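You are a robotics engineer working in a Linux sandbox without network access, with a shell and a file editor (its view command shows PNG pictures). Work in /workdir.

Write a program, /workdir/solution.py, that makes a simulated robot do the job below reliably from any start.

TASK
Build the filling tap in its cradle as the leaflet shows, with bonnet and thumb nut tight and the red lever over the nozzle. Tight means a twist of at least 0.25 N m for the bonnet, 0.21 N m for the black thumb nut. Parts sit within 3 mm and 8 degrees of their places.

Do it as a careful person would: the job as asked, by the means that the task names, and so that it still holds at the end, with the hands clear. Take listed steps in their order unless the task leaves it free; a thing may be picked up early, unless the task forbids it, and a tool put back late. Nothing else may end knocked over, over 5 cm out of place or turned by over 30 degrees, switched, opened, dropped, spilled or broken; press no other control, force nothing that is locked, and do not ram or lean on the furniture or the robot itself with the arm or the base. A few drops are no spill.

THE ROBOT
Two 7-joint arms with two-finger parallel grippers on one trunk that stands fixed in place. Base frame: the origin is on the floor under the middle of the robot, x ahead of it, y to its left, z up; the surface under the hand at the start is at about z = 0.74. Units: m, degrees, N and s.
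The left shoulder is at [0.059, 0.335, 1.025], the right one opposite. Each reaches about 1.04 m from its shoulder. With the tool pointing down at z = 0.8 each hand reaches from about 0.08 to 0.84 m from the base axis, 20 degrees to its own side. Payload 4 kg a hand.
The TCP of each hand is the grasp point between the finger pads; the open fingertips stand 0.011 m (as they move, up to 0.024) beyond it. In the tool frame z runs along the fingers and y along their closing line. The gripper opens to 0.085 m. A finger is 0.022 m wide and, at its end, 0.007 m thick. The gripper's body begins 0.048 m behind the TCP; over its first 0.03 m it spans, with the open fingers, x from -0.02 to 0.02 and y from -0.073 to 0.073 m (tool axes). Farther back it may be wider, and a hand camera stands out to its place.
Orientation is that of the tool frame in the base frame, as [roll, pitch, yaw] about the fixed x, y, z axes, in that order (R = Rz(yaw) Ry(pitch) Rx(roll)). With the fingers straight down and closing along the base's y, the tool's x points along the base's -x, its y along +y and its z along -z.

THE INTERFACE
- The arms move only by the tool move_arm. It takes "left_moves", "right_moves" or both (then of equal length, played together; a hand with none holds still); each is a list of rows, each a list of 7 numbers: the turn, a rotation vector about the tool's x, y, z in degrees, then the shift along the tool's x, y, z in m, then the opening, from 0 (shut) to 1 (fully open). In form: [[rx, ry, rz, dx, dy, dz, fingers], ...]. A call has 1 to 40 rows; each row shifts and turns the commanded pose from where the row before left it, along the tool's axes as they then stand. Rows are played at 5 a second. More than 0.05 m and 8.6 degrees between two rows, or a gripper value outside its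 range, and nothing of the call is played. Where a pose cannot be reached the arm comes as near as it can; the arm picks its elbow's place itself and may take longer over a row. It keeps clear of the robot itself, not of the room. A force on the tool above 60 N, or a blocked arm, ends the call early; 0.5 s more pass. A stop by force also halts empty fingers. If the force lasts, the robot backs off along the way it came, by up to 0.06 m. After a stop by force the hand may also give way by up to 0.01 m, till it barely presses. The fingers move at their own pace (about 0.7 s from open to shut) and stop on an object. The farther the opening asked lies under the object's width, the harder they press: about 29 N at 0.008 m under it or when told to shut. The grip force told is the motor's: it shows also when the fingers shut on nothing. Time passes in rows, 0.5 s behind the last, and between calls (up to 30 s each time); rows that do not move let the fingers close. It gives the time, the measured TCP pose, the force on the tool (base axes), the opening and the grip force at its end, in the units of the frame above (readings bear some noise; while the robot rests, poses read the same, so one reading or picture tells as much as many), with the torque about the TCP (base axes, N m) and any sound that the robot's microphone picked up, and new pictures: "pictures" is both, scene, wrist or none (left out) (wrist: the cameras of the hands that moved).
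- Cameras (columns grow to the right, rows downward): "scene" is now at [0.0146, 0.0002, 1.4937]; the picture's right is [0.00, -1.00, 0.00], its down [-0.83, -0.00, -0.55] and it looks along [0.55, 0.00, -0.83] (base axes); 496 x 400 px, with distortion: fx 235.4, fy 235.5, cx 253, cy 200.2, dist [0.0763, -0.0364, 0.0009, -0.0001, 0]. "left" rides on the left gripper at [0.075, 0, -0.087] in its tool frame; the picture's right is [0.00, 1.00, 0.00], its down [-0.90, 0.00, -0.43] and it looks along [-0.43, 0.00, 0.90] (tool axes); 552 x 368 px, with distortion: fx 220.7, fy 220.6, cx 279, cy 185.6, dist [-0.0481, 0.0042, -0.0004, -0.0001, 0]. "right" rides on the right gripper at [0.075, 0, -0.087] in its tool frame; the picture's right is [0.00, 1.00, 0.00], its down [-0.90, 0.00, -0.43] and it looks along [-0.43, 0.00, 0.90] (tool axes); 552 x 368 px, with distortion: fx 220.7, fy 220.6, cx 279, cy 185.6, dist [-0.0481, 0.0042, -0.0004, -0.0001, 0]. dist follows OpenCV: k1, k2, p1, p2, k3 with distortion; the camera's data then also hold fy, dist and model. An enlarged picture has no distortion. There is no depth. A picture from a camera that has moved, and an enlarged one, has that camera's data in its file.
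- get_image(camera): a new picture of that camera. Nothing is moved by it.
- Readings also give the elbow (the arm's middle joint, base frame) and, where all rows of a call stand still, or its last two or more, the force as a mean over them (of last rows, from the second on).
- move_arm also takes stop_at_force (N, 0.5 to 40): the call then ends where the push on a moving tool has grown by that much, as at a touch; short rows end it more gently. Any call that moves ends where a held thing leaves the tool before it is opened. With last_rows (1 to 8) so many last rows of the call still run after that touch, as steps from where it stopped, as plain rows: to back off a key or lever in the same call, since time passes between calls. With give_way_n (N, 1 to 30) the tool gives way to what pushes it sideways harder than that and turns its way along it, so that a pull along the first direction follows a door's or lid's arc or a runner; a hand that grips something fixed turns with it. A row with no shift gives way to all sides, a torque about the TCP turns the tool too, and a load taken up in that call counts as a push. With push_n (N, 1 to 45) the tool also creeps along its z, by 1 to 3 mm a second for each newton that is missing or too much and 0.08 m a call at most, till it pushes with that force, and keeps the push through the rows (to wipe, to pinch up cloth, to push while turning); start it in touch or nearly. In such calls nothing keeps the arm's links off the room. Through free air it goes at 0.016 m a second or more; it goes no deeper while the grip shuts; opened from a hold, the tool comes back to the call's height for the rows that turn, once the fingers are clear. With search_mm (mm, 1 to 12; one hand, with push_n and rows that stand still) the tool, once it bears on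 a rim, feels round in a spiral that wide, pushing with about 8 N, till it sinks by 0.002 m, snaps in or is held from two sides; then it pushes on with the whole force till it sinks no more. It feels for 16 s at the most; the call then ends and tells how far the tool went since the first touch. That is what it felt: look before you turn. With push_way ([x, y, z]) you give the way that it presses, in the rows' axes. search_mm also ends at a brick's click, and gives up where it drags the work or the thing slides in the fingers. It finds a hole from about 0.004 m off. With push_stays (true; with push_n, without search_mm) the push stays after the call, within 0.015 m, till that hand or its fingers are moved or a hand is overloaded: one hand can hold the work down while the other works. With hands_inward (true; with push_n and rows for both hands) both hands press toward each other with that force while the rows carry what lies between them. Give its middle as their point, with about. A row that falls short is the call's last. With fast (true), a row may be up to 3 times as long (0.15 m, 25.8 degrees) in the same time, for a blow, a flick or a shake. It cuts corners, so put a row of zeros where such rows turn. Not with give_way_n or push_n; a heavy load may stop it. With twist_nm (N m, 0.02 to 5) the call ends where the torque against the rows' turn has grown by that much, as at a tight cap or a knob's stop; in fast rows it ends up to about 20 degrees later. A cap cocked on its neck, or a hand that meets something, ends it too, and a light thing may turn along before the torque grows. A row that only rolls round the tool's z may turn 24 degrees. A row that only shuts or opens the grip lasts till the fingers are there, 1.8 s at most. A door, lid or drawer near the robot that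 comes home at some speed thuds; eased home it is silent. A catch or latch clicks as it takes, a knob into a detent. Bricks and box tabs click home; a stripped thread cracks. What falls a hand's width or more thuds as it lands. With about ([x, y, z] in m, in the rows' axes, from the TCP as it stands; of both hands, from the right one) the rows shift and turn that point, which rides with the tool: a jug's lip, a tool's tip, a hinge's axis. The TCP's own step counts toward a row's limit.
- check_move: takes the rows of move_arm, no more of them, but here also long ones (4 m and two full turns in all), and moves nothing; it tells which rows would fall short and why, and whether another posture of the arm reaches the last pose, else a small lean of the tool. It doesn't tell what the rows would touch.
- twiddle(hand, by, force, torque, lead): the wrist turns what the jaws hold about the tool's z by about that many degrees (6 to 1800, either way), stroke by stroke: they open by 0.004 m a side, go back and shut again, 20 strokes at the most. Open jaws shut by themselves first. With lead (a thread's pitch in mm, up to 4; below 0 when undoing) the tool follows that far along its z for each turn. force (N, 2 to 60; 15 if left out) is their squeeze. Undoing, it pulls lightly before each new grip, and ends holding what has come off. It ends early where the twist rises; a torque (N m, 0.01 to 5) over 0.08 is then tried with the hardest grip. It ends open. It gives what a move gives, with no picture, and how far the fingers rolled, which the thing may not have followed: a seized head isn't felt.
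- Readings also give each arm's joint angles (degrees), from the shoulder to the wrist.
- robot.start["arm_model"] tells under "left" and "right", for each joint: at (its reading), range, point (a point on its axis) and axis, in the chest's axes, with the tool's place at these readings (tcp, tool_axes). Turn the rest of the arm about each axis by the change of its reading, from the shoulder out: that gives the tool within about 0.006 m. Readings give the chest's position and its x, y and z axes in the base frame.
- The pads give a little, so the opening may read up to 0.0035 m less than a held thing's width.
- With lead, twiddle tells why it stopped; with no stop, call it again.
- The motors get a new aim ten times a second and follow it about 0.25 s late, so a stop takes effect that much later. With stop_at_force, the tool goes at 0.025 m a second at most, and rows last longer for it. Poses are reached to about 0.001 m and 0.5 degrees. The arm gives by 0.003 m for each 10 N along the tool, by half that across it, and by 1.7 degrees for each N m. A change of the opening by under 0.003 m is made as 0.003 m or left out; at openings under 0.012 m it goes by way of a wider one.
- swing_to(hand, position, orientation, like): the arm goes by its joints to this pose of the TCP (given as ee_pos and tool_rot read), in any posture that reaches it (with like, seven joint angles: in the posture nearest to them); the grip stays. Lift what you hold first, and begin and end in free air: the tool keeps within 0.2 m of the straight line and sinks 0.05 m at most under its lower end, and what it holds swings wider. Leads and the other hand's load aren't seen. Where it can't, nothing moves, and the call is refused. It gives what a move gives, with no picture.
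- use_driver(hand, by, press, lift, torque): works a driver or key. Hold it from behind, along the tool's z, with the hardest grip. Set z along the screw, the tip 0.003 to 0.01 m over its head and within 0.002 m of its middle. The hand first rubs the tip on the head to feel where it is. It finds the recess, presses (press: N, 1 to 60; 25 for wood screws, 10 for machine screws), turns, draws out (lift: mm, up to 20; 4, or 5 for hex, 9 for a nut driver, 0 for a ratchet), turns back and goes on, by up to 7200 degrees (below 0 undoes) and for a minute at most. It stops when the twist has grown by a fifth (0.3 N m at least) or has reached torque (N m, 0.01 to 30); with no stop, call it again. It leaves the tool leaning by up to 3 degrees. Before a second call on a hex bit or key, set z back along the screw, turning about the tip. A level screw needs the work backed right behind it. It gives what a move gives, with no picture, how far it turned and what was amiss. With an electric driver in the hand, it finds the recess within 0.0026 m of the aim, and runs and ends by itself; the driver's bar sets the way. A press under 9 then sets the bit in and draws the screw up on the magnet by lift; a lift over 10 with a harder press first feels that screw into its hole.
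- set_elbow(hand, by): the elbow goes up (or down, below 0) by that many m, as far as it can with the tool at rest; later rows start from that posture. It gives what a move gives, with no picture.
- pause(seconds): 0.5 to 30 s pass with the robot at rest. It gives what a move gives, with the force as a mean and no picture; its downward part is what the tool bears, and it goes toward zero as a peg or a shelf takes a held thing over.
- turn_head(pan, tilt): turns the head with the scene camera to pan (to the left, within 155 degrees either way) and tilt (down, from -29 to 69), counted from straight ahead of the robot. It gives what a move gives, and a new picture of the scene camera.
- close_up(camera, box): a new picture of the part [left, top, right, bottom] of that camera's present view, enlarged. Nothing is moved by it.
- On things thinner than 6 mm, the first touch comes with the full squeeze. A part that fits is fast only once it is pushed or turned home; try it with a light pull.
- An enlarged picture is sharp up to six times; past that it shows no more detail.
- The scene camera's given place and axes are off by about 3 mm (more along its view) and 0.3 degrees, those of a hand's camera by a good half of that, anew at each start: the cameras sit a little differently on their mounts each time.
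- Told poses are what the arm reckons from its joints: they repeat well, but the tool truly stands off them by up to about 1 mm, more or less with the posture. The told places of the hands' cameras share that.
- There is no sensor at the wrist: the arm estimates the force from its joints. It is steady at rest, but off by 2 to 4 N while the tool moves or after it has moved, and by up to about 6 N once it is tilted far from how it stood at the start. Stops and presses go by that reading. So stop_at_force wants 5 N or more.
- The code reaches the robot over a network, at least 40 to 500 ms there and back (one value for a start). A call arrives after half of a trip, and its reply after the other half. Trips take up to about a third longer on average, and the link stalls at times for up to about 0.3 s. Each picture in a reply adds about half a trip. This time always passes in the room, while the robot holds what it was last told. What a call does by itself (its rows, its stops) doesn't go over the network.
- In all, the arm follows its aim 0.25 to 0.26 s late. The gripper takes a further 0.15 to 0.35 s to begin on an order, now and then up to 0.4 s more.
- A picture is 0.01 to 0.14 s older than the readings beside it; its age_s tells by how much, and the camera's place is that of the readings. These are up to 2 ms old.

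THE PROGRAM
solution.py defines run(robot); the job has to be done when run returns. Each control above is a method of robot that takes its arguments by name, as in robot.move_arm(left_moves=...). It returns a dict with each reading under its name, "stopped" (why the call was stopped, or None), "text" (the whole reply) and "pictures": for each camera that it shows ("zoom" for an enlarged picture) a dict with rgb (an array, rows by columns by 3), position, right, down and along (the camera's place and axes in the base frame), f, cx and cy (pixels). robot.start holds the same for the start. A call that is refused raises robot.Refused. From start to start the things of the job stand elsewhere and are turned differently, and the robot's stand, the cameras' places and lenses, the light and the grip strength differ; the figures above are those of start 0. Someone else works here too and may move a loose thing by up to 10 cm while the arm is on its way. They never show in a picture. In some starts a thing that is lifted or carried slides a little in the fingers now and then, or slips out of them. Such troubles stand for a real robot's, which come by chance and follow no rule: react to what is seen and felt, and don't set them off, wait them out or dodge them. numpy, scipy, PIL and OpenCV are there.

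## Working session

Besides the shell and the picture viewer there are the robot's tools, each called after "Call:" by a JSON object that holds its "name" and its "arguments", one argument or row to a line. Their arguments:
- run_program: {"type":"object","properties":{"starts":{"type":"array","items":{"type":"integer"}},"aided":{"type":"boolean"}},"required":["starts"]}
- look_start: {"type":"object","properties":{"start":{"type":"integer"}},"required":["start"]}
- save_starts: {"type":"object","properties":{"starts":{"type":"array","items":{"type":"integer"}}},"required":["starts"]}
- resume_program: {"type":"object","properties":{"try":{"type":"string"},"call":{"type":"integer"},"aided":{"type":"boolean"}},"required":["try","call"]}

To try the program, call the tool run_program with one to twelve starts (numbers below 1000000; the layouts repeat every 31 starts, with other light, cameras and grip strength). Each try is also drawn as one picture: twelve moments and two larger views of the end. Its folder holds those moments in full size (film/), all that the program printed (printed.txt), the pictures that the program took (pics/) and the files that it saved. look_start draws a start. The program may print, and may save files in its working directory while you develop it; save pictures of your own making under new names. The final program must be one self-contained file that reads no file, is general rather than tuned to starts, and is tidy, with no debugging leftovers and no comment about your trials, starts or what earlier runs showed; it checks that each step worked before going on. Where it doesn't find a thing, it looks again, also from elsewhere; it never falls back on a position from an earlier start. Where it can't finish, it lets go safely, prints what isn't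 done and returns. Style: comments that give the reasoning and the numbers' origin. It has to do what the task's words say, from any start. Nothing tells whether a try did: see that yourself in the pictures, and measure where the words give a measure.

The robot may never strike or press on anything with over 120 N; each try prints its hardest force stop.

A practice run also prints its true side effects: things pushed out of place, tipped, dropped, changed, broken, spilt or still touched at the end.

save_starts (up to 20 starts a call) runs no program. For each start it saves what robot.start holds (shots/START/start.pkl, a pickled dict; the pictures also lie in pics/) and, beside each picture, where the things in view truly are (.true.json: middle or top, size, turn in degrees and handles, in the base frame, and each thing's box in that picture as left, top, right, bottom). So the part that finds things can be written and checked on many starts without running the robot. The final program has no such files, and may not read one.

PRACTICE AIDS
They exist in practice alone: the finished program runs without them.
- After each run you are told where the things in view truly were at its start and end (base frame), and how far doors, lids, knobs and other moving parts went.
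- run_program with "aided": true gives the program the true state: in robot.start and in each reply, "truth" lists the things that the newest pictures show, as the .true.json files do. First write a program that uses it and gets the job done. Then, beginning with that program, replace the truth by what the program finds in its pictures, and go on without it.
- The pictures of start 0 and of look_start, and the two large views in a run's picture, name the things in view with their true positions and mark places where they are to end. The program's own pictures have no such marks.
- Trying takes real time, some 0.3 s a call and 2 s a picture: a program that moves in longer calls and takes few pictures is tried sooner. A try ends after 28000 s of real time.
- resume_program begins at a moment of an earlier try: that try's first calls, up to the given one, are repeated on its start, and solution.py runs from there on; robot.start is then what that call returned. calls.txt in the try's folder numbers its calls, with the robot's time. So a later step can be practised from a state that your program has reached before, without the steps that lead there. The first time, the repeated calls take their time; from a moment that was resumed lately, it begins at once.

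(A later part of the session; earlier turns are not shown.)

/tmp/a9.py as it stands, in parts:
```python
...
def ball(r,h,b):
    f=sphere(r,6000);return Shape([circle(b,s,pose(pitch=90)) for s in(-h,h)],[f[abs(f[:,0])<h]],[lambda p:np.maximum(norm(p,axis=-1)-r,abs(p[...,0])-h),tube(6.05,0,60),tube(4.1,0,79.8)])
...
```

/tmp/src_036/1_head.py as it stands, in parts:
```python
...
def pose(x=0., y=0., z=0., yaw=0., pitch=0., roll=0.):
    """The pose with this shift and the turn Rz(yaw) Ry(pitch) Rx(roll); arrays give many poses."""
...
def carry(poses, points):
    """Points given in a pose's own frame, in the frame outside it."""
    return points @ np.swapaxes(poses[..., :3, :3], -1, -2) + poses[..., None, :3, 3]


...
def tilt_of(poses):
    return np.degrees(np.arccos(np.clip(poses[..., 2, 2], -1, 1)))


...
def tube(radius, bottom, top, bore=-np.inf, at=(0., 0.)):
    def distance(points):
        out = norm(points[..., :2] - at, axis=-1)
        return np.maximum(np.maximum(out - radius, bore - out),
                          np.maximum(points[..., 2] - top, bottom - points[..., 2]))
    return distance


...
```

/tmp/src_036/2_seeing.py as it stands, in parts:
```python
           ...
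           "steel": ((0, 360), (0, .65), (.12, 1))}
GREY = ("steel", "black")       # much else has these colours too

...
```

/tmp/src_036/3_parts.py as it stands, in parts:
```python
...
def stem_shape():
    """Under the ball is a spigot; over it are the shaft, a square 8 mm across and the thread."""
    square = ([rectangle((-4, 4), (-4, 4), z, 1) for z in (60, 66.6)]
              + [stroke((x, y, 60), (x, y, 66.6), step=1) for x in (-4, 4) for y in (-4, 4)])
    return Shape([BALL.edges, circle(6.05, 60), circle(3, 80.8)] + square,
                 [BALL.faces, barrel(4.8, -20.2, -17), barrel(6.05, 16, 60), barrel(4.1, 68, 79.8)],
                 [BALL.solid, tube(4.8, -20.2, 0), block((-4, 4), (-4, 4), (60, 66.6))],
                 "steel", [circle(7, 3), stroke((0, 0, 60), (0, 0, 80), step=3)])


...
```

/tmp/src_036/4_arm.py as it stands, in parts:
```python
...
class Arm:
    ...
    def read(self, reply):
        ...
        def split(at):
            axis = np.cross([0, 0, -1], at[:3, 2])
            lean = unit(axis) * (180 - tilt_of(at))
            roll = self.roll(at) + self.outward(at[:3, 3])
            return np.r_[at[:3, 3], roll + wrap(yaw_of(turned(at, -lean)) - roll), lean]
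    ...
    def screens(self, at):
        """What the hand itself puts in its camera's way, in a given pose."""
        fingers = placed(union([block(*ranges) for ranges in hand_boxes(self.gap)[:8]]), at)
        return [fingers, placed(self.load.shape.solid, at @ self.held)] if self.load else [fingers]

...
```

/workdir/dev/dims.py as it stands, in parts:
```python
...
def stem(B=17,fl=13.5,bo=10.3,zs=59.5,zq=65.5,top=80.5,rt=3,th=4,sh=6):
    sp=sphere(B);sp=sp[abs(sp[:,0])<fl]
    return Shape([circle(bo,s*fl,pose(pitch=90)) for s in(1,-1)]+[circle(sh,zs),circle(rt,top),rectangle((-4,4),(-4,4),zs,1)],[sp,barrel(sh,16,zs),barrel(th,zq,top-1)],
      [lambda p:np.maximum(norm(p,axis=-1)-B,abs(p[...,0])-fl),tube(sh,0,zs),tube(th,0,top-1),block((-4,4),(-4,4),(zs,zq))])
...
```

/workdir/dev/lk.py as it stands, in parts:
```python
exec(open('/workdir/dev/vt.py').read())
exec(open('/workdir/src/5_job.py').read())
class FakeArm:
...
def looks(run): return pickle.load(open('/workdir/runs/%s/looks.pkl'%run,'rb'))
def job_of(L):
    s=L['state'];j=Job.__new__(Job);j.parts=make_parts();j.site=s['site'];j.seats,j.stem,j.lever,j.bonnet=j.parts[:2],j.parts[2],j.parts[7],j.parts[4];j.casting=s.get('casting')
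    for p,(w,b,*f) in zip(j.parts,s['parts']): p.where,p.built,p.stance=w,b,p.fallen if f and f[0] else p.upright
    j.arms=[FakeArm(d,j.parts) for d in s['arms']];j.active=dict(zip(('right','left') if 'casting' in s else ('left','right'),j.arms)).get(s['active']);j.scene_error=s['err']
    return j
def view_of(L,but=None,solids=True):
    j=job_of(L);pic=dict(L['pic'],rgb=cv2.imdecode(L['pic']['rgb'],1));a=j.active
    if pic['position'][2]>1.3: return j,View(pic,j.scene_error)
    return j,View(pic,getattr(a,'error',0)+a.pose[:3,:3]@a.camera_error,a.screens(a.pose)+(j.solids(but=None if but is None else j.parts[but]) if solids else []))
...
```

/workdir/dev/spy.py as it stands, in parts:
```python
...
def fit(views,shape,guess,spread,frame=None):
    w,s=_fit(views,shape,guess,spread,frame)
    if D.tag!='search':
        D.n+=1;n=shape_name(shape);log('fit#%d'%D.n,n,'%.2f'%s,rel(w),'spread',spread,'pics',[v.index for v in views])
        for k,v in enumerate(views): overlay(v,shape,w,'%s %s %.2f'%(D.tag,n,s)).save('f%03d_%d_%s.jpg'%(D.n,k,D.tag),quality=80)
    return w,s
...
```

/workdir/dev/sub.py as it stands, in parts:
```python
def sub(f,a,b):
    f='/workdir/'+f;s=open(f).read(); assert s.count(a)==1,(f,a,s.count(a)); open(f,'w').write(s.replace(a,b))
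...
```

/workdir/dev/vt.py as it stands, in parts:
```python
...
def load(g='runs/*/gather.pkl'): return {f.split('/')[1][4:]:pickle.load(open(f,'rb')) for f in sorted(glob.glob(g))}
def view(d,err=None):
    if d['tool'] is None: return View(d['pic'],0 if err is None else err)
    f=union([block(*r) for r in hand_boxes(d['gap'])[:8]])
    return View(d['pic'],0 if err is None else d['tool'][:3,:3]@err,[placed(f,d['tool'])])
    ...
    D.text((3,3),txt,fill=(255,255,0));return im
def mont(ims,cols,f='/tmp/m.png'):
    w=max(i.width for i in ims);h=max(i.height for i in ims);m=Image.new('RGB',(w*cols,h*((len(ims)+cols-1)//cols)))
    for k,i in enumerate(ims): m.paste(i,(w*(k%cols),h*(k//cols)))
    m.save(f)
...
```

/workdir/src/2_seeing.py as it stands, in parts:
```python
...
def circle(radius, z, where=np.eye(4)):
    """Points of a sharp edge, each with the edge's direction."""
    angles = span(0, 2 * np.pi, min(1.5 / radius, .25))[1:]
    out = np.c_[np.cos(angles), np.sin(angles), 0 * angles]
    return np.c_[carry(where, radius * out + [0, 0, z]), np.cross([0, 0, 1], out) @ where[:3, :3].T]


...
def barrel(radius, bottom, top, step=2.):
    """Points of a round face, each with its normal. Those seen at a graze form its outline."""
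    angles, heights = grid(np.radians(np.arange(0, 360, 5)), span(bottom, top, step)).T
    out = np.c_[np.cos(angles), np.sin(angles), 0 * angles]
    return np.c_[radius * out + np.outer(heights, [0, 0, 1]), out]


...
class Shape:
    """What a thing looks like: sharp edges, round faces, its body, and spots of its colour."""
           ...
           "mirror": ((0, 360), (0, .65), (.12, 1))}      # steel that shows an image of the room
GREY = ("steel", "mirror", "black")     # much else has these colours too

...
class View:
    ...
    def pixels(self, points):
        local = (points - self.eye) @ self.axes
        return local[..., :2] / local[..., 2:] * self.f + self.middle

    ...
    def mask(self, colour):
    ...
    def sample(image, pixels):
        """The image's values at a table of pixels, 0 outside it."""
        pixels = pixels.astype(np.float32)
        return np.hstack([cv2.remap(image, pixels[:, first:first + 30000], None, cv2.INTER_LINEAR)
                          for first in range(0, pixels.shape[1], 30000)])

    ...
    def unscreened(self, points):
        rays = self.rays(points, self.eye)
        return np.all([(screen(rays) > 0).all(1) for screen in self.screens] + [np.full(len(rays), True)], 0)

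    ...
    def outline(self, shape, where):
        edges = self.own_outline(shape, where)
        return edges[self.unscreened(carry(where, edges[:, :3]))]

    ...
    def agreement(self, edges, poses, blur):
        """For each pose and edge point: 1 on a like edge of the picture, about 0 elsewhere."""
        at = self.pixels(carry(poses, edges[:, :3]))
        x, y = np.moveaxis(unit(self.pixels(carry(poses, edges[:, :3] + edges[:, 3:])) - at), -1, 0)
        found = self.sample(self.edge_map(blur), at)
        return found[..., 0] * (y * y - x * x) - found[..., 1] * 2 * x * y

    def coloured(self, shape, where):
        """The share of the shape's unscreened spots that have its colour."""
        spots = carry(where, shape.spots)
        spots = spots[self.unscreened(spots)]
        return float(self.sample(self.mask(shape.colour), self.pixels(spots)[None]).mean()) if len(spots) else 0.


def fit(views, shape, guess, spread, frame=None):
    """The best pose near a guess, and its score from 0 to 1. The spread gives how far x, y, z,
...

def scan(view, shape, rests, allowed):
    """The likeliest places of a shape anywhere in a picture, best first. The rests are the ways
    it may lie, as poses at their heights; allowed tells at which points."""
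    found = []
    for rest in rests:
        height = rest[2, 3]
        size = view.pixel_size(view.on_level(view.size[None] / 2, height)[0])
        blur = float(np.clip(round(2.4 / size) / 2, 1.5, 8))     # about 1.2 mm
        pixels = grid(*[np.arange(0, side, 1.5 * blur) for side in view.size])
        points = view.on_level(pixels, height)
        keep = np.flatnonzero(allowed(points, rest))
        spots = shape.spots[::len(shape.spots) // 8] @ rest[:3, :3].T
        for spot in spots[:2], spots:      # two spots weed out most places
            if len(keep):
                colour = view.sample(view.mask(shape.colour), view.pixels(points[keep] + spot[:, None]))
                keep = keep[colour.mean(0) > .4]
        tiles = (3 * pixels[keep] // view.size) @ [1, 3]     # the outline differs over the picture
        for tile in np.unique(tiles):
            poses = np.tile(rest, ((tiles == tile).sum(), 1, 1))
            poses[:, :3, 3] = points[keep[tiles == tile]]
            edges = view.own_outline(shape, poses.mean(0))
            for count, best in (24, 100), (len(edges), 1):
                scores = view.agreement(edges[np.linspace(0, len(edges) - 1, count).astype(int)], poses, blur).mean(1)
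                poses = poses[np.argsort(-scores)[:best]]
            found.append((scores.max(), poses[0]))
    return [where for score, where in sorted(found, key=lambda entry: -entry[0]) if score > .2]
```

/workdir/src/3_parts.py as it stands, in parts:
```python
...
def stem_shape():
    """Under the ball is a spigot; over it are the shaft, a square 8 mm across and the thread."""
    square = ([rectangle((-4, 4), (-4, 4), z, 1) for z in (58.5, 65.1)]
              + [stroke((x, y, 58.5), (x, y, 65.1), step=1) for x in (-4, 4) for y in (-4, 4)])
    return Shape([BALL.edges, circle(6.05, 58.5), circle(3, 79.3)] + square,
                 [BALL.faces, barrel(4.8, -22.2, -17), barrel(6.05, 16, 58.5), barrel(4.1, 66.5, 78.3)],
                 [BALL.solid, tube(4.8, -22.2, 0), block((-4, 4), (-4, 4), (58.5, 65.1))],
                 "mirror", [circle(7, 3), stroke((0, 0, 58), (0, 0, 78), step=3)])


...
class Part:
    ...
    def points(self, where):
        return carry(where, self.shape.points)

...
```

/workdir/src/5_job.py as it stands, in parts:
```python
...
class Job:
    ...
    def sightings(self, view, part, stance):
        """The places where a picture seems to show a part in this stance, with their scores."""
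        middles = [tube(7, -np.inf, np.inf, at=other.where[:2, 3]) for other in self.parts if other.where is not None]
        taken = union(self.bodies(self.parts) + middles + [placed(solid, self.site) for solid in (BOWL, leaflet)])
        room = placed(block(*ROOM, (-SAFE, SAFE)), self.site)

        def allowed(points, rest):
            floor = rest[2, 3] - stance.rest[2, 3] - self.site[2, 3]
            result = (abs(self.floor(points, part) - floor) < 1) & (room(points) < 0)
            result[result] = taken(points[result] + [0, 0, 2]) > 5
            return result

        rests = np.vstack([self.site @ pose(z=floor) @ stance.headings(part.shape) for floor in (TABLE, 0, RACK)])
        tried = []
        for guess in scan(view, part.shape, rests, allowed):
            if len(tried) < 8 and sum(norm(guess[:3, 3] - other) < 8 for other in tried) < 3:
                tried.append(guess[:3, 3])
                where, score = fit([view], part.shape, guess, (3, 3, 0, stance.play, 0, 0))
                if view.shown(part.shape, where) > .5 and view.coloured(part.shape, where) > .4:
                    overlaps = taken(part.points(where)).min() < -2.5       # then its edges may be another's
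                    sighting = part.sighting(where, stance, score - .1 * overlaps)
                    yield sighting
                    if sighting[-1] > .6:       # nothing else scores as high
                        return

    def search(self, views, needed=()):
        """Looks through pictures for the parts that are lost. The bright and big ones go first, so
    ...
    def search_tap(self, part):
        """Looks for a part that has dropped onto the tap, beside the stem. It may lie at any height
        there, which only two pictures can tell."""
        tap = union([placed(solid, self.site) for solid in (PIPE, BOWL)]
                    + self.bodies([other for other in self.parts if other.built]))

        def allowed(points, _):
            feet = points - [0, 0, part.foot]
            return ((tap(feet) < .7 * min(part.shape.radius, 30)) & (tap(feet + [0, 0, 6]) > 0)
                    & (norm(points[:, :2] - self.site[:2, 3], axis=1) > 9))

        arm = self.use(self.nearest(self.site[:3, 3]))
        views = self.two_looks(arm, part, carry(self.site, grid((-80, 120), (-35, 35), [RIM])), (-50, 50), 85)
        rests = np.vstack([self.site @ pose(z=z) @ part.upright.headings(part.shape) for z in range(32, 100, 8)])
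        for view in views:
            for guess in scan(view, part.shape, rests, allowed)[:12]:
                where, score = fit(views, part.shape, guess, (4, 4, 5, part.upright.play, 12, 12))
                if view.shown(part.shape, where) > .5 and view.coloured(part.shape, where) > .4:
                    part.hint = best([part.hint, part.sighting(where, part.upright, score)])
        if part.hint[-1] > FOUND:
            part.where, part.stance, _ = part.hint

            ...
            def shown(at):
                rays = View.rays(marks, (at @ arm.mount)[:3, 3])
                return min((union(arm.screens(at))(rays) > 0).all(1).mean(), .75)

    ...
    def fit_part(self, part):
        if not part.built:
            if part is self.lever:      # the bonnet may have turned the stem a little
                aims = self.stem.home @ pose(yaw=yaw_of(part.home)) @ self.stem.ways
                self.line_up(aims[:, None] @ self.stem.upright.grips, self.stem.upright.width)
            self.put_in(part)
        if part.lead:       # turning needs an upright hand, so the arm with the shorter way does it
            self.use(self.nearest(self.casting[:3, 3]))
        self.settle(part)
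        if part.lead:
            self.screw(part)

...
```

```bash
cd /workdir && cat > /tmp/a11.py <<'E'
exec(open('/workdir/dev/lk.py').read())
out=[]
for f in sorted(glob.glob('/workdir/runs/03[16]*/looks.pkl')):
    run=f.split('/')[3];L=looks(run)
    for l in open('/workdir/runs/%s/dev_log.txt'%run):
        m=re.search(r'fit#\d+ ball stem ([\d.]+) \[(.*?)\] spread \((1, 1, 0).*pics \[(.*?)\]',l)
        if m and float(m.group(1))>.295 and not (run=='036_start80' and float(m.group(1))<.4):
            c=[]
            for k in m.group(4).split(','):
                j,v=view_of(L[int(k)],but=2);w=j.site@pose(*[float(x) for x in m.group(2).split()])@pose(z=2)
                s=v.sample(v.mask('mirror'),v.pixels(carry(w,j.stem.shape.spots))[None])[0]
                s2=v.sample(v.mask('steel'),v.pixels(carry(w,j.stem.shape.spots))[None])[0]
                c.append('%.1f/%.1f(%.1f)'%(s[:-6].mean(),s[-6:].mean(),s2.mean()))
            out.append(('L ' if tilt_of(w)>30 else '')+' '.join(c))
print(len(j.stem.shape.spots));print(' | '.join(out))
E
python3 /tmp/a11.py
```

```text
36
L 0.4/0.0(1.0) 0.3/0.0(1.0) | 0.3/1.0(0.8) 0.5/0.8(0.9) | 0.7/1.0(0.9) 0.9/1.0(0.9) | 0.4/1.0(1.0) 0.5/1.0(0.9) | 0.9/1.0(1.0) 0.7/1.0(1.0) | 0.3/1.0(0.9) 0.5/1.0(0.9) | 0.7/1.0(1.0) 0.6/1.0(1.0) | 0.9/1.0(1.0) 0.6/1.0(1.0) | 0.4/1.0(1.0) 0.5/1.0(1.0) | L 0.4/0.0(1.0) 0.3/0.0(1.0) | 0.4/1.0(0.9) 0.7/0.9(1.0) | 0.7/1.0(1.0) 0.5/1.0(0.9) | 0.5/1.0(0.9) 0.4/1.0(0.9) | 0.5/1.0(1.0) 0.3/1.0(0.8) | 0.7/1.0(1.0) 0.5/1.0(1.0) | 0.3/1.0(0.8) 0.3/1.0(0.8) | 0.5/1.0(0.9) 0.9/1.0(1.0) | 0.8/1.0(1.0) 0.4/1.0(1.0) | 0.9/1.0(1.0) 0.8/1.0(0.9) | L 0.4/0.0(1.0) 0.4/0.0(1.0) | 0.5/1.0(0.9) 0.4/1.0(0.9) | 0.3/1.0(0.9) 0.5/1.0(0.9)
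```

```bash
cd /workdir && cat > /tmp/e3.py <<'E'
exec(open('/workdir/dev/sub.py').read())
f='src/2_seeing.py'
sub(f,'GREY = ("steel", "mirror", "black")     # much','GREY = ("steel", "black")       # much')
sub(f,'''    def coloured(self, shape, where):
        """The share of the shape's unscreened spots that have its colour."""
        spots = carry(where, shape.spots)
        spots = spots[self.unscreened(spots)]
        return float(self.sample(self.mask(shape.colour), self.pixels(spots)[None]).mean()) if len(spots) else 0.
''','''    def coloured(self, shape, where, colour=None):
        """The share of the shape's unscreened spots that have this colour, or else its own."""
        spots = carry(where, shape.spots)
        pixels = self.pixels(spots[self.unscreened(spots)])
        return float(self.sample(self.mask(colour or shape.colour), pixels[None]).mean()) if len(pixels) else 0.
''')
sub(f,'def scan(view, shape, rests, allowed):','def scan(view, shape, colour, rests, allowed):')
sub(f,'''                colour = view.sample(view.mask(shape.colour), view.pixels(points[keep] + spot[:, None]))
                keep = keep[colour.mean(0) > .4]''','''                shares = view.sample(view.mask(colour), view.pixels(points[keep] + spot[:, None]))
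                keep = keep[shares.mean(0) > .4]''')
sub('src/3_parts.py','"mirror", [circle(7, 3)','"steel", [circle(7, 3)')
f='src/5_job.py'
sub(f,'''        tried = []
        for guess in scan(view, part.shape, rests, allowed):''','''        # Any two straight edges would pass for the stem's shaft, but little else looks like its ball.
        colour, tried = "mirror" if part is self.stem else part.shape.colour, []
        for guess in scan(view, part.shape, colour, rests, allowed):''')
sub(f,'''                if view.shown(part.shape, where) > .5 and view.coloured(part.shape, where) > .4:
                    overlaps''','''                if view.shown(part.shape, where) > .5 and view.coloured(part.shape, where, colour) > .4:
                    overlaps''')
sub(f,'scan(view, part.shape, rests, allowed)[:12]','scan(view, part.shape, part.shape.colour, rests, allowed)[:12]')
sub(f,'''        if part.lead:       # turning needs an upright hand, so the arm with the shorter way does it
''','''        if part.lead or not self.active:    # turning needs an upright hand, so the arm with the shorter way does it
''')
E
python3 /tmp/e3.py && ./mk.sh dev/spy.py
grep -h "washer.*spread (2.5, 1.2\|washer.*spread (7, 1.5" runs/03[16]*/dev_log.txt | cut -c18-150 | head -40; grep -n "washer" runs/036_start71/dev_log.txt | cut -c1-170 | head -40
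```

```text
1784 solution.py
      fit#117 washer 0.50 [ -5.96 -24.65 122.95  14.91   0.09   0.05] spread (2.5, 1.2, 1, 0, 0, 0) pics [99]
      fit#118 washer 0.52 [ -6.45 -26.21 120.57  16.63   3.58  -4.53] spread (7, 1.5, 7, 2, 15, 2) pics [99]
      fit#107 washer 0.53 [ -6.44 -24.94 122.53  14.7   -0.1    0.17] spread (2.5, 1.2, 1, 0, 0, 0) pics [78]
      fit#108 washer 0.46 [ -5.96 -23.65 124.3   16.72   1.17   1.26] spread (7, 1.5, 7, 2, 15, 2) pics [78]
      fit#142 washer 0.53 [-13.06 -21.68 122.8   -0.13  -0.09  -0.05] spread (2.5, 1.2, 1, 0, 0, 0) pics [100]
      fit#143 washer 0.53 [-13.27 -22.08 122.18  -2.11  -0.77  -1.  ] spread (7, 1.5, 7, 2, 15, 2) pics [100]
      fit#104 washer 0.50 [-13.93 -21.82 122.37  -0.27  -0.04  -0.14] spread (2.5, 1.2, 1, 0, 0, 0) pics [78]
      fit#105 washer 0.52 [-14.7  -23.17 120.16  -2.12   1.59  -5.12] spread (7, 1.5, 7, 2, 15, 2) pics [78]
      fit#119 washer 0.52 [ 13.9  -21.   121.85 -15.17   0.07   0.21] spread (2.5, 1.2, 1, 0, 0, 0) pics [88]
      fit#120 washer 0.54 [ 14.83 -22.39 119.37 -13.56  -4.49  -3.4 ] spread (7, 1.5, 7, 2, 15, 2) pics [88]
      fit#105 washer 0.52 [ 12.79 -21.8  123.05 -15.85   0.07  -0.21] spread (2.5, 1.2, 1, 0, 0, 0) pics [78]
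      fit#106 washer 0.55 [ 13.62 -23.17 120.66 -15.63  -3.23  -4.43] spread (7, 1.5, 7, 2, 15, 2) pics [78]
      fit#113 washer 0.52 [ 12.6  -22.46 121.61  29.47  -0.2   -0.3 ] spread (2.5, 1.2, 1, 0, 0, 0) pics [100]
      fit#114 washer 0.56 [ 13.55 -24.01 118.91  29.86  -0.85  -5.7 ] spread (7, 1.5, 7, 2, 15, 2) pics [100]
      fit#120 washer 0.48 [ -7.65 -23.88 125.03  13.42  -0.1    0.17] spread (2.5, 1.2, 1, 0, 0, 0) pics [87]
      fit#121 washer 0.50 [ -7.57 -23.51 125.53  14.81  -0.33   0.76] spread (7, 1.5, 7, 2, 15, 2) pics [87]
      fit#187 washer 0.52 [ 10.26 -22.17 126.61  -0.59  -0.09   0.05] spread (2.5, 1.2, 1, 0, 0, 0) pics [136]
      fit#188 washer 0.52 [ 10.23 -22.16 126.63  -1.2    0.41  -0.24] spread (7, 1.5, 7, 2, 15, 2) pics [136]
      fit#115 washer 0.35 [ 14.8  -22.7  126.5  -15.75   0.     0.14] spread (2.5, 1.2, 1, 0, 0, 0) pics [78]
      fit#116 washer 0.44 [ 15.42 -23.94 124.53 -13.65  -4.45  -3.78] spread (7, 1.5, 7, 2, 15, 2) pics [78]
      fit#108 washer 0.52 [-13.32 -22.86 125.05  -0.24  -0.01   0.22] spread (2.5, 1.2, 1, 0, 0, 0) pics [78]
      fit#109 washer 0.53 [-13.73 -23.77 123.61  -2.11   1.17  -4.18] spread (7, 1.5, 7, 2, 15, 2) pics [78]
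      fit#126 washer 0.51 [ 13.62 -21.59 125.01 -30.59   0.26   0.15] spread (2.5, 1.2, 1, 0, 0, 0) pics [94]
      fit#127 washer 0.52 [ 14.32 -22.7  122.96 -32.51  -4.22  -0.98] spread (7, 1.5, 7, 2, 15, 2) pics [94]
      fit#115 washer 0.51 [-13.87 -21.77 125.25  -0.53   0.04   0.14] spread (2.5, 1.2, 1, 0, 0, 0) pics [78]
      fit#116 washer 0.55 [-14.79 -23.26 122.76  -2.14   2.94  -4.82] spread (7, 1.5, 7, 2, 15, 2) pics [78]
      fit#109 washer 0.48 [-13.91 -21.81 124.93  -0.4    0.17   0.1 ] spread (2.5, 1.2, 1, 0, 0, 0) pics [78]
      fit#110 washer 0.48 [-14.67 -23.13 122.78  -2.43   2.25  -4.52] spread (7, 1.5, 7, 2, 15, 2) pics [78]
      fit#116 washer 0.53 [-14.36 -22.64 124.28  -1.    -0.17  -0.1 ] spread (2.5, 1.2, 1, 0, 0, 0) pics [86]
      fit#117 washer 0.54 [-15.07 -23.91 122.24  -3.05   1.96  -4.51] spread (7, 1.5, 7, 2, 15, 2) pics [86]
      fit#118 washer 0.50 [ 12.27 -21.42 125.47 -15.3   -0.    -0.28] spread (2.5, 1.2, 1, 0, 0, 0) pics [82]
      fit#119 washer 0.51 [ 13.28 -23.03 122.75 -13.07  -4.89  -4.11] spread (7, 1.5, 7, 2, 15, 2) pics [82]
37:  30   72.2   154     found 22s ring [-155  -94   16    1]; ring [-211  -94   16    1]; stem [-235  -38   20   34]; gasket [-191   76    8    0]; bonnet [ 94 101   0  
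343: 221  529.5  1057     fit#79 washer 0.66 [ 39.32 -99.23   8.     0.     0.     0.  ] spread (7, 7, 0, 0, 0, 0) pics [53]
384: 243  565.1  1108     fit#91 washer 0.71 [ 39.76 -99.43   8.     0.     0.     0.  ] spread (7, 7, 0, 0, 0, 0) pics [61]
431: 270  610.7  1166     fit#102 washer 0.79 [  39.06 -100.38    8.      0.      0.      0.  ] spread (7, 7, 0, 0, 0, 0) pics [69]
463: 287  638.6  1205  > fit_part [washer]
464: 287  638.6  1205   > fetch [washer]
466: 287  638.6  1205    > inspect [washer, right, 15.77]
469: 291  644.3  1210     fit#111 washer 0.62 [ 39.55 -99.79   8.     0.     0.     0.  ] spread (8, 8, 0, 0, 0, 0) pics [75, 76]
470: 291  644.3  1210     fit#112 washer 0.62 [ 39.54 -99.79   8.     0.     0.     0.  ] spread (1, 1, 0, 0.0, 0, 0) pics [75, 76]
471: 291  644.3  1210     fit#113 washer 0.63 [ 39.59 -99.92   7.39  -0.     0.18  -0.27] spread (4, 4, 10, 0.0, 12, 12) pics [75, 76]
483: 298  658.0  1230      fit#115 washer 0.35 [ 14.8  -22.7  126.5  -15.75   0.     0.14] spread (2.5, 1.2, 1, 0, 0, 0) pics [78]
484: 298  658.0  1230      fit#116 washer 0.44 [ 15.42 -23.94 124.53 -13.65  -4.45  -3.78] spread (7, 1.5, 7, 2, 15, 2) pics [78]
500: 309  672.4  1278   > settle [washer]
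501: 309  672.4  1278    > look_at_tap [washer]
505: 314  678.8  1284     fit#120 washer 0.16 [ 2.48 -0.14 93.7  -0.69 -1.99  2.01] spread (2, 2, 1, 0, 2, 2) pics [81, 82]
506: 314  678.8  1284     fit#121 washer 0.30 [  1.23   1.27 102.01  -0.51  -2.04  -2.97] spread (5, 5, 12, 0, 12, 12) pics [81, 82]
510: 314  678.8  1284  > fit_part [washer]
512: 316  683.2  1288      found 0s washer None;
513: 316  683.2  1288    > search_tap [washer]
516: 320  689.6  1294     fit#122 washer 0.20 [122.05  17.7   63.84   2.25 -11.74 -10.95] spread (4, 4, 5, 0, 12, 12) pics [84, 85]
517: 320  689.6  1294     fit#123 washer 0.17 [120.41  18.23  67.01   1.16  -6.94  -9.47] spread (4, 4, 5, 0, 12, 12) pics [84, 85]
518: 320  689.6  1295     fit#124 washer 0.23 [-74.48   2.8   35.01  -0.36   1.74 -11.81] spread (4, 4, 5, 0, 12, 12) pics [84, 85]
519: 320  689.6  1295     fit#125 washer 0.24 [-69.95   3.49  43.     0.81 -11.96  -3.91] spread (4, 4, 5, 0, 12, 12) pics [84, 85]
520: 320  689.6  1296     fit#126 washer 0.26 [-12.35 -15.17  69.     2.41 -11.18 -12.25] spread (4, 4, 5, 0, 12, 12) pics [84, 85]
521: 320  689.6  1296     fit#127 washer 0.41 [-12.97 -15.38  66.77  -1.02   5.19 -11.17] spread (4, 4, 5, 0, 12, 12) pics [84, 85]
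522: 320  689.6  1296     fit#128 washer 0.18 [-15.54 -16.42  61.     2.44 -11.28 -12.27] spread (4, 4, 5, 0, 12, 12) pics [84, 85]
523: 320  689.6  1297     fit#129 washer 0.25 [ 49.16   7.48  43.01  -0.61   2.91 -12.  ] spread (4, 4, 5, 0, 12, 12) pics [84, 85]
524: 320  689.6  1298     fit#130 washer 0.00 [-18.21 -18.28  40.     0.     0.     0.  ] spread (4, 4, 5, 0, 12, 12) pics [84, 85]
525: 320  689.6  1298     fit#131 washer 0.24 [ 49.79   7.11  41.18   0.35  -1.61 -11.99] spread (4, 4, 5, 0, 12, 12) pics [84, 85]
526: 320  689.6  1299     fit#132 washer 0.15 [-28.01 -29.6   36.93  -1.62 -11.92   7.78] spread (4, 4, 5, 0, 12, 12) pics [84, 85]
527: 320  689.6  1299     fit#133 washer 0.16 [115.33  17.56  84.97   2.48 -11.45 -12.3 ] spread (4, 4, 5, 0, 12, 12) pics [84, 85]
528: 320  689.6  1301     fit#134 washer 0.00 [22.78 -1.89 40.    0.    0.    0.  ] spread (4, 4, 5, 0, 12, 12) pics [84, 85]
529: 320  689.6  1301     fit#135 washer 0.00 [-10.89 -21.88  32.     0.     0.     0.  ] spread (4, 4, 5, 0, 12, 12) pics [84, 85]
530: 320  689.6  1301     fit#136 washer 0.41 [-13.31 -15.35  66.29  -0.44   2.09 -12.  ] spread (4, 4, 5, 0, 12, 12) pics [84, 85]
531: 320  689.6  1302     fit#137 washer 0.35 [-12.84 -15.16  67.02  -0.53   2.88 -10.43] spread (4, 4, 5, 0, 12, 12) pics [84, 85]
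532: 320  689.6  1303     fit#138 washer 0.19 [-14.2  -15.21  60.56   0.15  -0.69 -11.81] spread (4, 4, 5, 0, 12, 12) pics [84, 85]
533: 320  689.6  1303     fit#139 washer 0.15 [-45.62   9.45  47.23   2.16 -10.02 -12.22] spread (4, 4, 5, 0, 12, 12) pics [84, 85]
534: 320  689.6  1303     fit#140 washer 0.25 [-72.28   3.13  36.91   0.96  -4.46 -12.06] spread (4, 4, 5, 0, 12, 12) pics [84, 85]
535: 320  689.6  1304     fit#141 washer 0.22 [-15.53 -12.25  77.03  -2.48  11.65 -12.09] spread (4, 4, 5, 0, 12, 12) pics [84, 85]
536: 320  689.6  1304     fit#142 washer 0.07 [-19.53 -13.48  88.83  -2.    -9.37  12.12] spread (4, 4, 5, 0, 12, 12) pics [84, 85]
```

```bash
cd /workdir && cat > /tmp/a12.py <<'E'
exec(open('/workdir/dev/lk.py').read())
D=[]
for f in sorted(glob.glob('/workdir/runs/03[16]*/looks.pkl')):
    run=f.split('/')[3];L=looks(run)
    for l in open('/workdir/runs/%s/dev_log.txt'%run):
        m=re.search(r'fit#\d+ washer ([\d.]+) \[(.*?)\] spread \((1, 1, 0|2, 2, 1|2.5, 1.2).*pics \[(.*?)\]',l)
        if m:
            ks=[int(k) for k in m.group(4).split(',')]
            D.append(dict(run=run,kind={'1, 1, 0':'I','2, 2, 1':'T','2.5, 1.2':'H'}[m.group(3)],score=float(m.group(1)),looks=[L[k] for k in ks],w=job_of(L[ks[0]]).site@pose(*[float(x) for x in m.group(2).split()])))
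pickle.dump(D,open('/tmp/washers.pkl','wb'))
ims=[]
for kind,n in ('I',4),('H',4),('T',4):
    sel=[d for d in D if d['kind']==kind]
    sel=sel[:3]+[d for d in sel if d['run']=='036_start71'][:1]
    for d in sel:
        j,v=view_of(d['looks'][0],but=8);p=j.parts[8];w=d['w']
        if kind=='H': v.screens=v.screens[:1]
        px=v.pixels(p.points(w));c=(px.min(0)+px.max(0))/2;h=np.ptp(px,axis=0).max()/2*1.25
        M=np.array([[200/h,0,200-c[0]*200/h],[0,200/h,200-c[1]*200/h]])
        im=cv2.warpAffine(v.rgb,M,(400,400),flags=cv2.INTER_CUBIC).clip(0,255).astype(np.uint8)
        e=v.outline(p.shape,w);q=v.pixels(carry(w,e[:,:3]))@M[:,:2].T+M[:,2]
        for x,y in q: cv2.circle(im,(int(x),int(y)),1,(255,0,255),-1)
        cv2.putText(im,'%s %s %.2f'%(d['run'],kind,d['score']),(5,20),0,.6,(255,255,0),2);ims.append(im)
cv2.imwrite('/tmp/m.png',np.vstack([np.hstack(ims[k:k+4]) for k in (0,4,8)])[...,::-1])
E
python3 /tmp/a12.py
```

```text
(no output)
```

View /tmp/m.png

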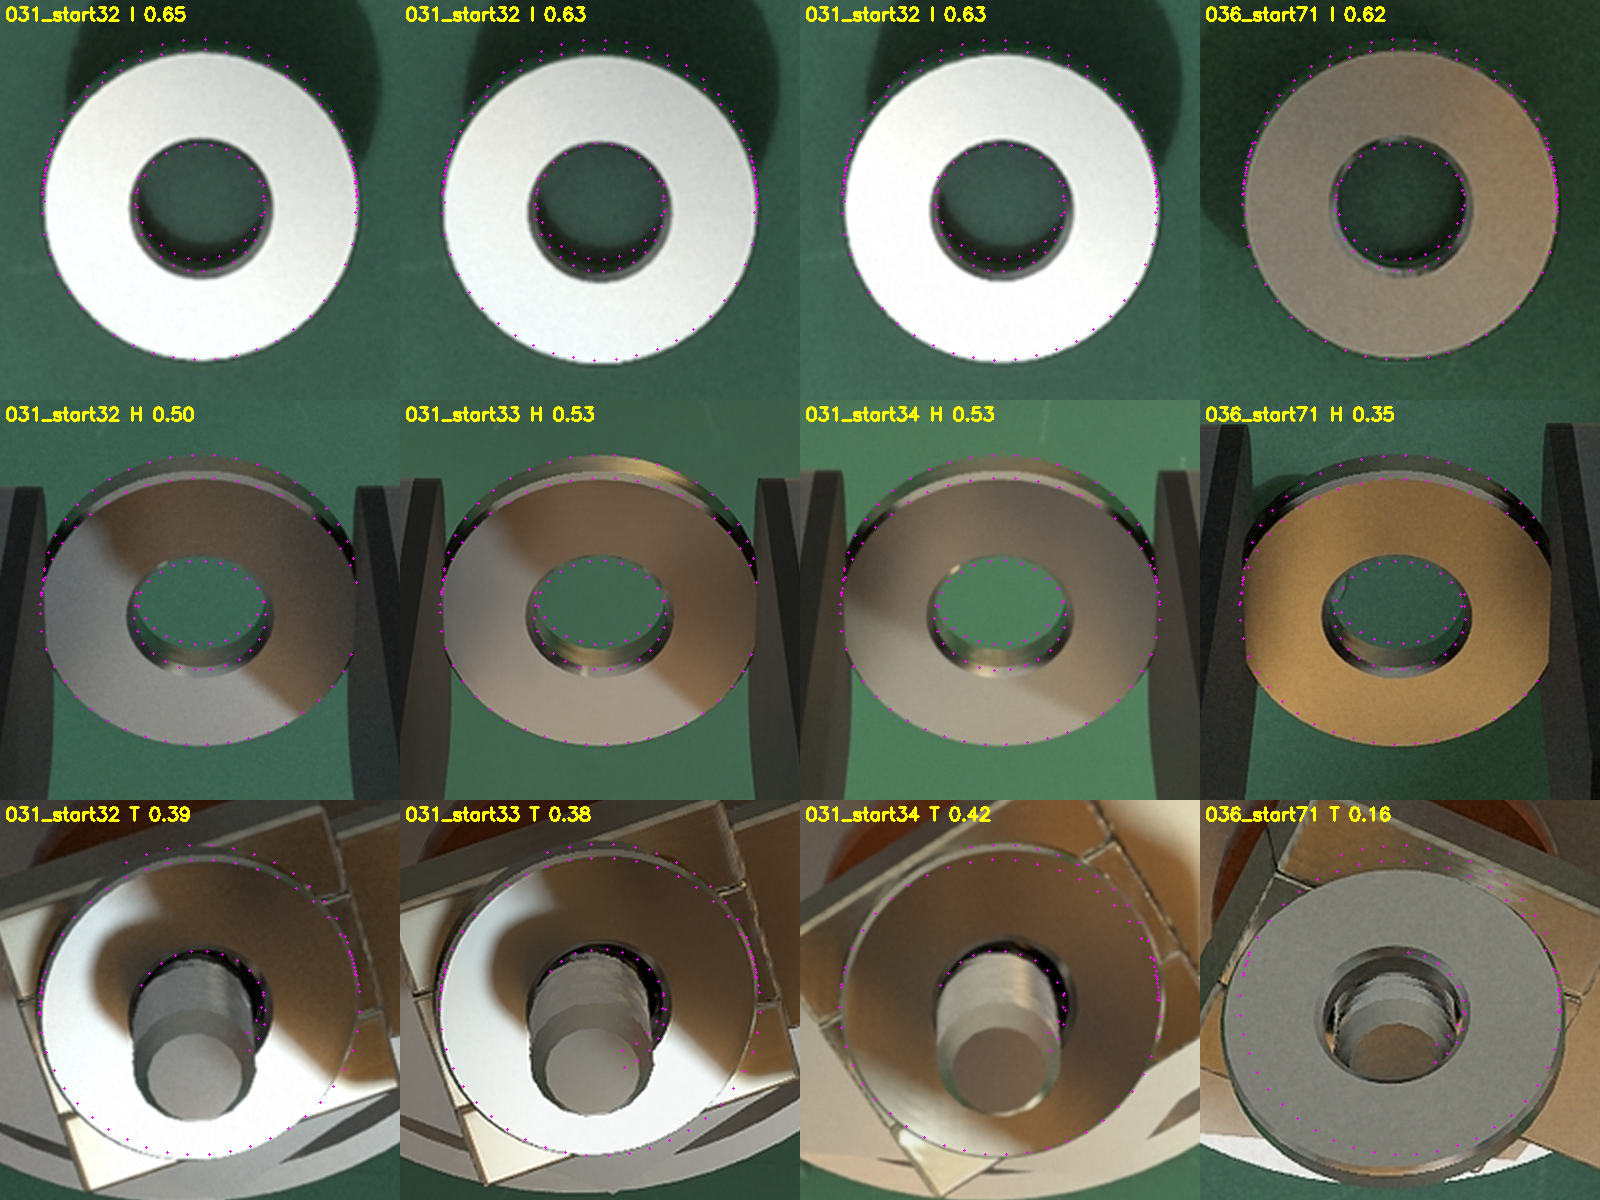

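```bash
cd /workdir && cat > /tmp/a13.py <<'E'
exec(open('/workdir/dev/lk.py').read())
D=pickle.load(open('/tmp/washers.pkl','rb'))
def washer(R,b,h,c):
    return Shape([circle(R-c,h),circle(b+c,h),circle(R,h-c),circle(R,c),circle(b,h-c),circle(b,c)],[barrel(R,c,h-c)],[tube(R-c,0,h,b+c),tube(R,c,h-c,b)],'steel',[circle(7.6,2.4)])
# radial profiles in the inspect views at the true height
prof=[]
rs=np.arange(4,11.6,.05)
for d in D:
    if d['kind']!='I': continue
    vs=[view_of(l,but=8)[1] for l in d['looks']]
    top=Shape([circle(10.7,3),circle(4.9,3)],[],[tube(10,0,2.9,5)])
    w,s=fit(vs,top,d['w'],(1,1,0,0,0,0))
    prof.append([np.mean([v.agreement(circle(r,3),w[None],1.).mean() for v in vs]) for r in rs])
p=np.array(prof);print('top outer',rs[p[:,rs>9].argmax(1)+(rs<=9).sum()],'bore',rs[p[:,rs<6].argmax(1)])
H=[d for d in D if d['kind']=='H']
V=[]
for d in H:
    j,v=view_of(d['looks'][0],but=8);v.screens=v.screens[:1];V.append((j,v))
from multiprocessing import Pool
def ev(a):
    sh=washer(*a);out=[]
    for d,(j,v) in list(zip(H,V))[::2]:
        w,s=fit([v],sh,d['w'],(3,1.5,3,0,0,0),j.active.pose@pose(z=20));out.append([s,*(inv(j.active.pose)@w)[:3,3]])
    return a,np.mean(out,0),np.std(out,0)
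with Pool(2) as P:
    for r in sorted(P.map(ev,[(R,b,h,c) for R in(11,) for b in(4.4,4.5,4.6) for h in (2.5,2.75,3) for c in(.3,.4,.5)]),key=lambda r:-r[1][0])[:6]: print(*r)
E
OMP_NUM_THREADS=1 python3 /tmp/a13.py; grep -h -A3 "check_hold" runs/036_start7[1358]/dev_log.txt | grep -B0 "TRUE washer" | head
```

```text
top outer [10.8  10.8  10.8  10.8  10.8  10.75 10.8  10.8  10.75 10.8  10.8  10.75 10.6  10.35 10.8  10.8  10.75 10.8  10.75 10.8  10.8 ] bore [4.9  4.9  4.85 4.75 4.85 5.   4.85 4.85 4.4  4.95 4.5  4.95 5.2  4.25 4.7  4.9  4.95 4.45 4.4  4.95 4.8 ]
(11, 4.4, 2.75, 0.4) [ 0.62  0.55  0.12 21.2 ] [0.02 0.51 0.37 1.51]
(11, 4.5, 2.75, 0.4) [ 0.61  0.39  0.12 21.45] [0.03 0.5  0.36 1.5 ]
(11, 4.5, 3, 0.4) [ 0.61  0.29  0.12 21.81] [0.03 0.53 0.37 1.48]
(11, 4.4, 3, 0.5) [ 0.6   0.66  0.11 21.23] [0.03 0.5  0.38 1.51]
(11, 4.4, 3, 0.4) [ 0.6   0.44  0.12 21.57] [0.02 0.51 0.37 1.49]
(11, 4.4, 2.75, 0.5) [ 0.59  0.8   0.12 20.82] [0.03 0.51 0.37 1.47]
```

```bash
cd /workdir && python3 - <<'E'
s=open('/tmp/a13.py').read()
i=s.index('prof=[]');j=s.index("H=[d for")
s=s[:i]+s[j:]
s=s.replace("[(R,b,h,c) for R in(11,) for b in(4.4,4.5,4.6) for h in (2.5,2.75,3) for c in(.3,.4,.5)]","[(10.8+c,b-c,h,c) for b in(4.8,4.9,5) for h in (2.6,2.8,3) for c in(.35,.42,.5)]")
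s+='''
for a in (11.2,4.5,3,.4),(11.2,4.5,2.8,.4):
  sh=washer(*a);print(a)
  for d,(j,v) in zip(H,V):
    fr=j.active.pose@pose(z=20);g=j.active.pose@j.active.held
    w,s=fit([v],sh,g,(2.5,1.2,1,0,0,0),fr);w2,s2=fit([v],sh,g,(7,1.5,7,2,15,2),fr)
    if a[2]==3: print(d['run'],j.active.held[:3,3],'%.2f'%s,(inv(j.active.pose)@w)[:3,3],'%.2f'%s2,(inv(j.active.pose)@w2)[:3,3],'%.1f'%tilt_of(w2))
  out=[]
  for d in D:
    if d['kind']=='T':
      vs=[view_of(l,but=8)[1] for l in d['looks']];w,s=fit(vs,sh,d['w'],(2,2,2,0,10,10));out.append(round(s,2))
  print('tap',out,[d['score'] for d in D if d['kind']=='T'])
'''
open('/tmp/a14.py','w').write(s)
E
OMP_NUM_THREADS=1 python3 /tmp/a14.py
```

```text
(11.22, 4.48, 2.8, 0.42) [ 0.63 -0.85  0.12 23.24] [0.02 0.51 0.36 1.55]
(11.3, 4.5, 3, 0.5) [ 0.63 -1.23  0.12 23.94] [0.04 0.51 0.35 1.53]
(11.22, 4.58, 3, 0.42) [ 0.63 -1.09  0.12 23.79] [0.03 0.52 0.35 1.52]
(11.22, 4.58, 2.8, 0.42) [ 0.63 -1.    0.12 23.5 ] [0.03 0.52 0.35 1.54]
(11.3, 4.5, 2.8, 0.5) [ 0.62 -1.13  0.12 23.62] [0.03 0.5  0.35 1.58]
(11.22, 4.48, 3, 0.42) [ 0.62 -0.95  0.12 23.55] [0.03 0.52 0.36 1.53]
(11.2, 4.5, 3, 0.4)
031_start32 [ 0.46  0.   24.13] 0.58 [ 0.01  0.49 24.21] 0.60 [-0.75  0.47 25.27] 1.3
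031_start33 [ 0.29  0.   23.73] 0.63 [-1.02  0.43 24.43] 0.63 [-1.1   0.44 24.53] 0.1
031_start34 [-0.13  0.   23.93] 0.62 [-1.39 -0.16 24.93] 0.65 [-2.07 -0.14 25.9 ] 1.0
031_start35 [-0.05  0.   24.03] 0.61 [-1.2  -0.21 24.98] 0.62 [-1.43 -0.21 25.28] 0.7
031_start36 [ 0.59  0.   24.53] 0.63 [-0.43  0.74 25.33] 0.64 [-0.97  0.73 26.1 ] 0.8
031_start41 [-0.19  0.   23.53] 0.63 [-1.19  0.54 24.19] 0.65 [-1.62  0.54 24.79] 0.9
031_start46 [-0.19  0.   24.43] 0.64 [-1.08 -0.34 25.11] 0.64 [-1.42 -0.31 25.59] 1.1
036_start63 [-0.24  0.   21.23] 0.59 [-1.26  0.14 22.09] 0.59 [-1.8   0.15 22.79] 0.7
036_start69 [-0.3   0.   21.96] 0.58 [-1.45 -0.26 21.26] 0.59 [-1.61 -0.27 21.51] 0.5
036_start71 [-0.38  0.   21.43] 0.43 [-2.28  1.08 20.43] 0.54 [-1.    0.98 18.64] 0.7
036_start73 [-0.37  0.   21.53] 0.60 [-1.34  0.42 22.17] 0.60 [-1.79  0.47 22.75] 1.1
036_start75 [-0.43  0.   21.77] 0.61 [-0.7   0.79 22.4 ] 0.61 [-1.08  0.78 22.95] 0.3
036_start78 [-0.08 -0.   21.23] 0.61 [-0.58  0.05 22.18] 0.63 [-1.15  0.04 22.97] 0.9
036_start79 [ 0.19 -0.   21.83] 0.58 [-1.   -0.   22.76] 0.60 [-1.23  0.   23.06] 0.5
036_start81 [ 0.46  0.   22.13] 0.65 [-0.84  0.02 22.56] 0.67 [-1.14  0.04 22.98] 0.8
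036_start82 [-0.22  0.   21.33] 0.58 [-0.2   0.53 21.51] 0.58 [-0.73  0.51 22.23] 1.2
tap [0.41, 0.36, 0.4, 0.42, 0.45, 0.4, 0.39, 0.38, 0.44, 0.19, 0.36, 0.38, 0.42, 0.4, 0.5, 0.41] [0.39, 0.38, 0.42, 0.49, 0.43, 0.41, 0.44, 0.36, 0.46, 0.16, 0.45, 0.33, 0.43, 0.45, 0.47, 0.42]
(11.2, 4.5, 2.8, 0.4)
tap [0.42, 0.35, 0.4, 0.43, 0.46, 0.39, 0.4, 0.34, 0.44, 0.19, 0.38, 0.37, 0.41, 0.4, 0.51, 0.43] [0.39, 0.38, 0.42, 0.49, 0.43, 0.41, 0.44, 0.36, 0.46, 0.16, 0.45, 0.33, 0.43, 0.45, 0.47, 0.42]
```

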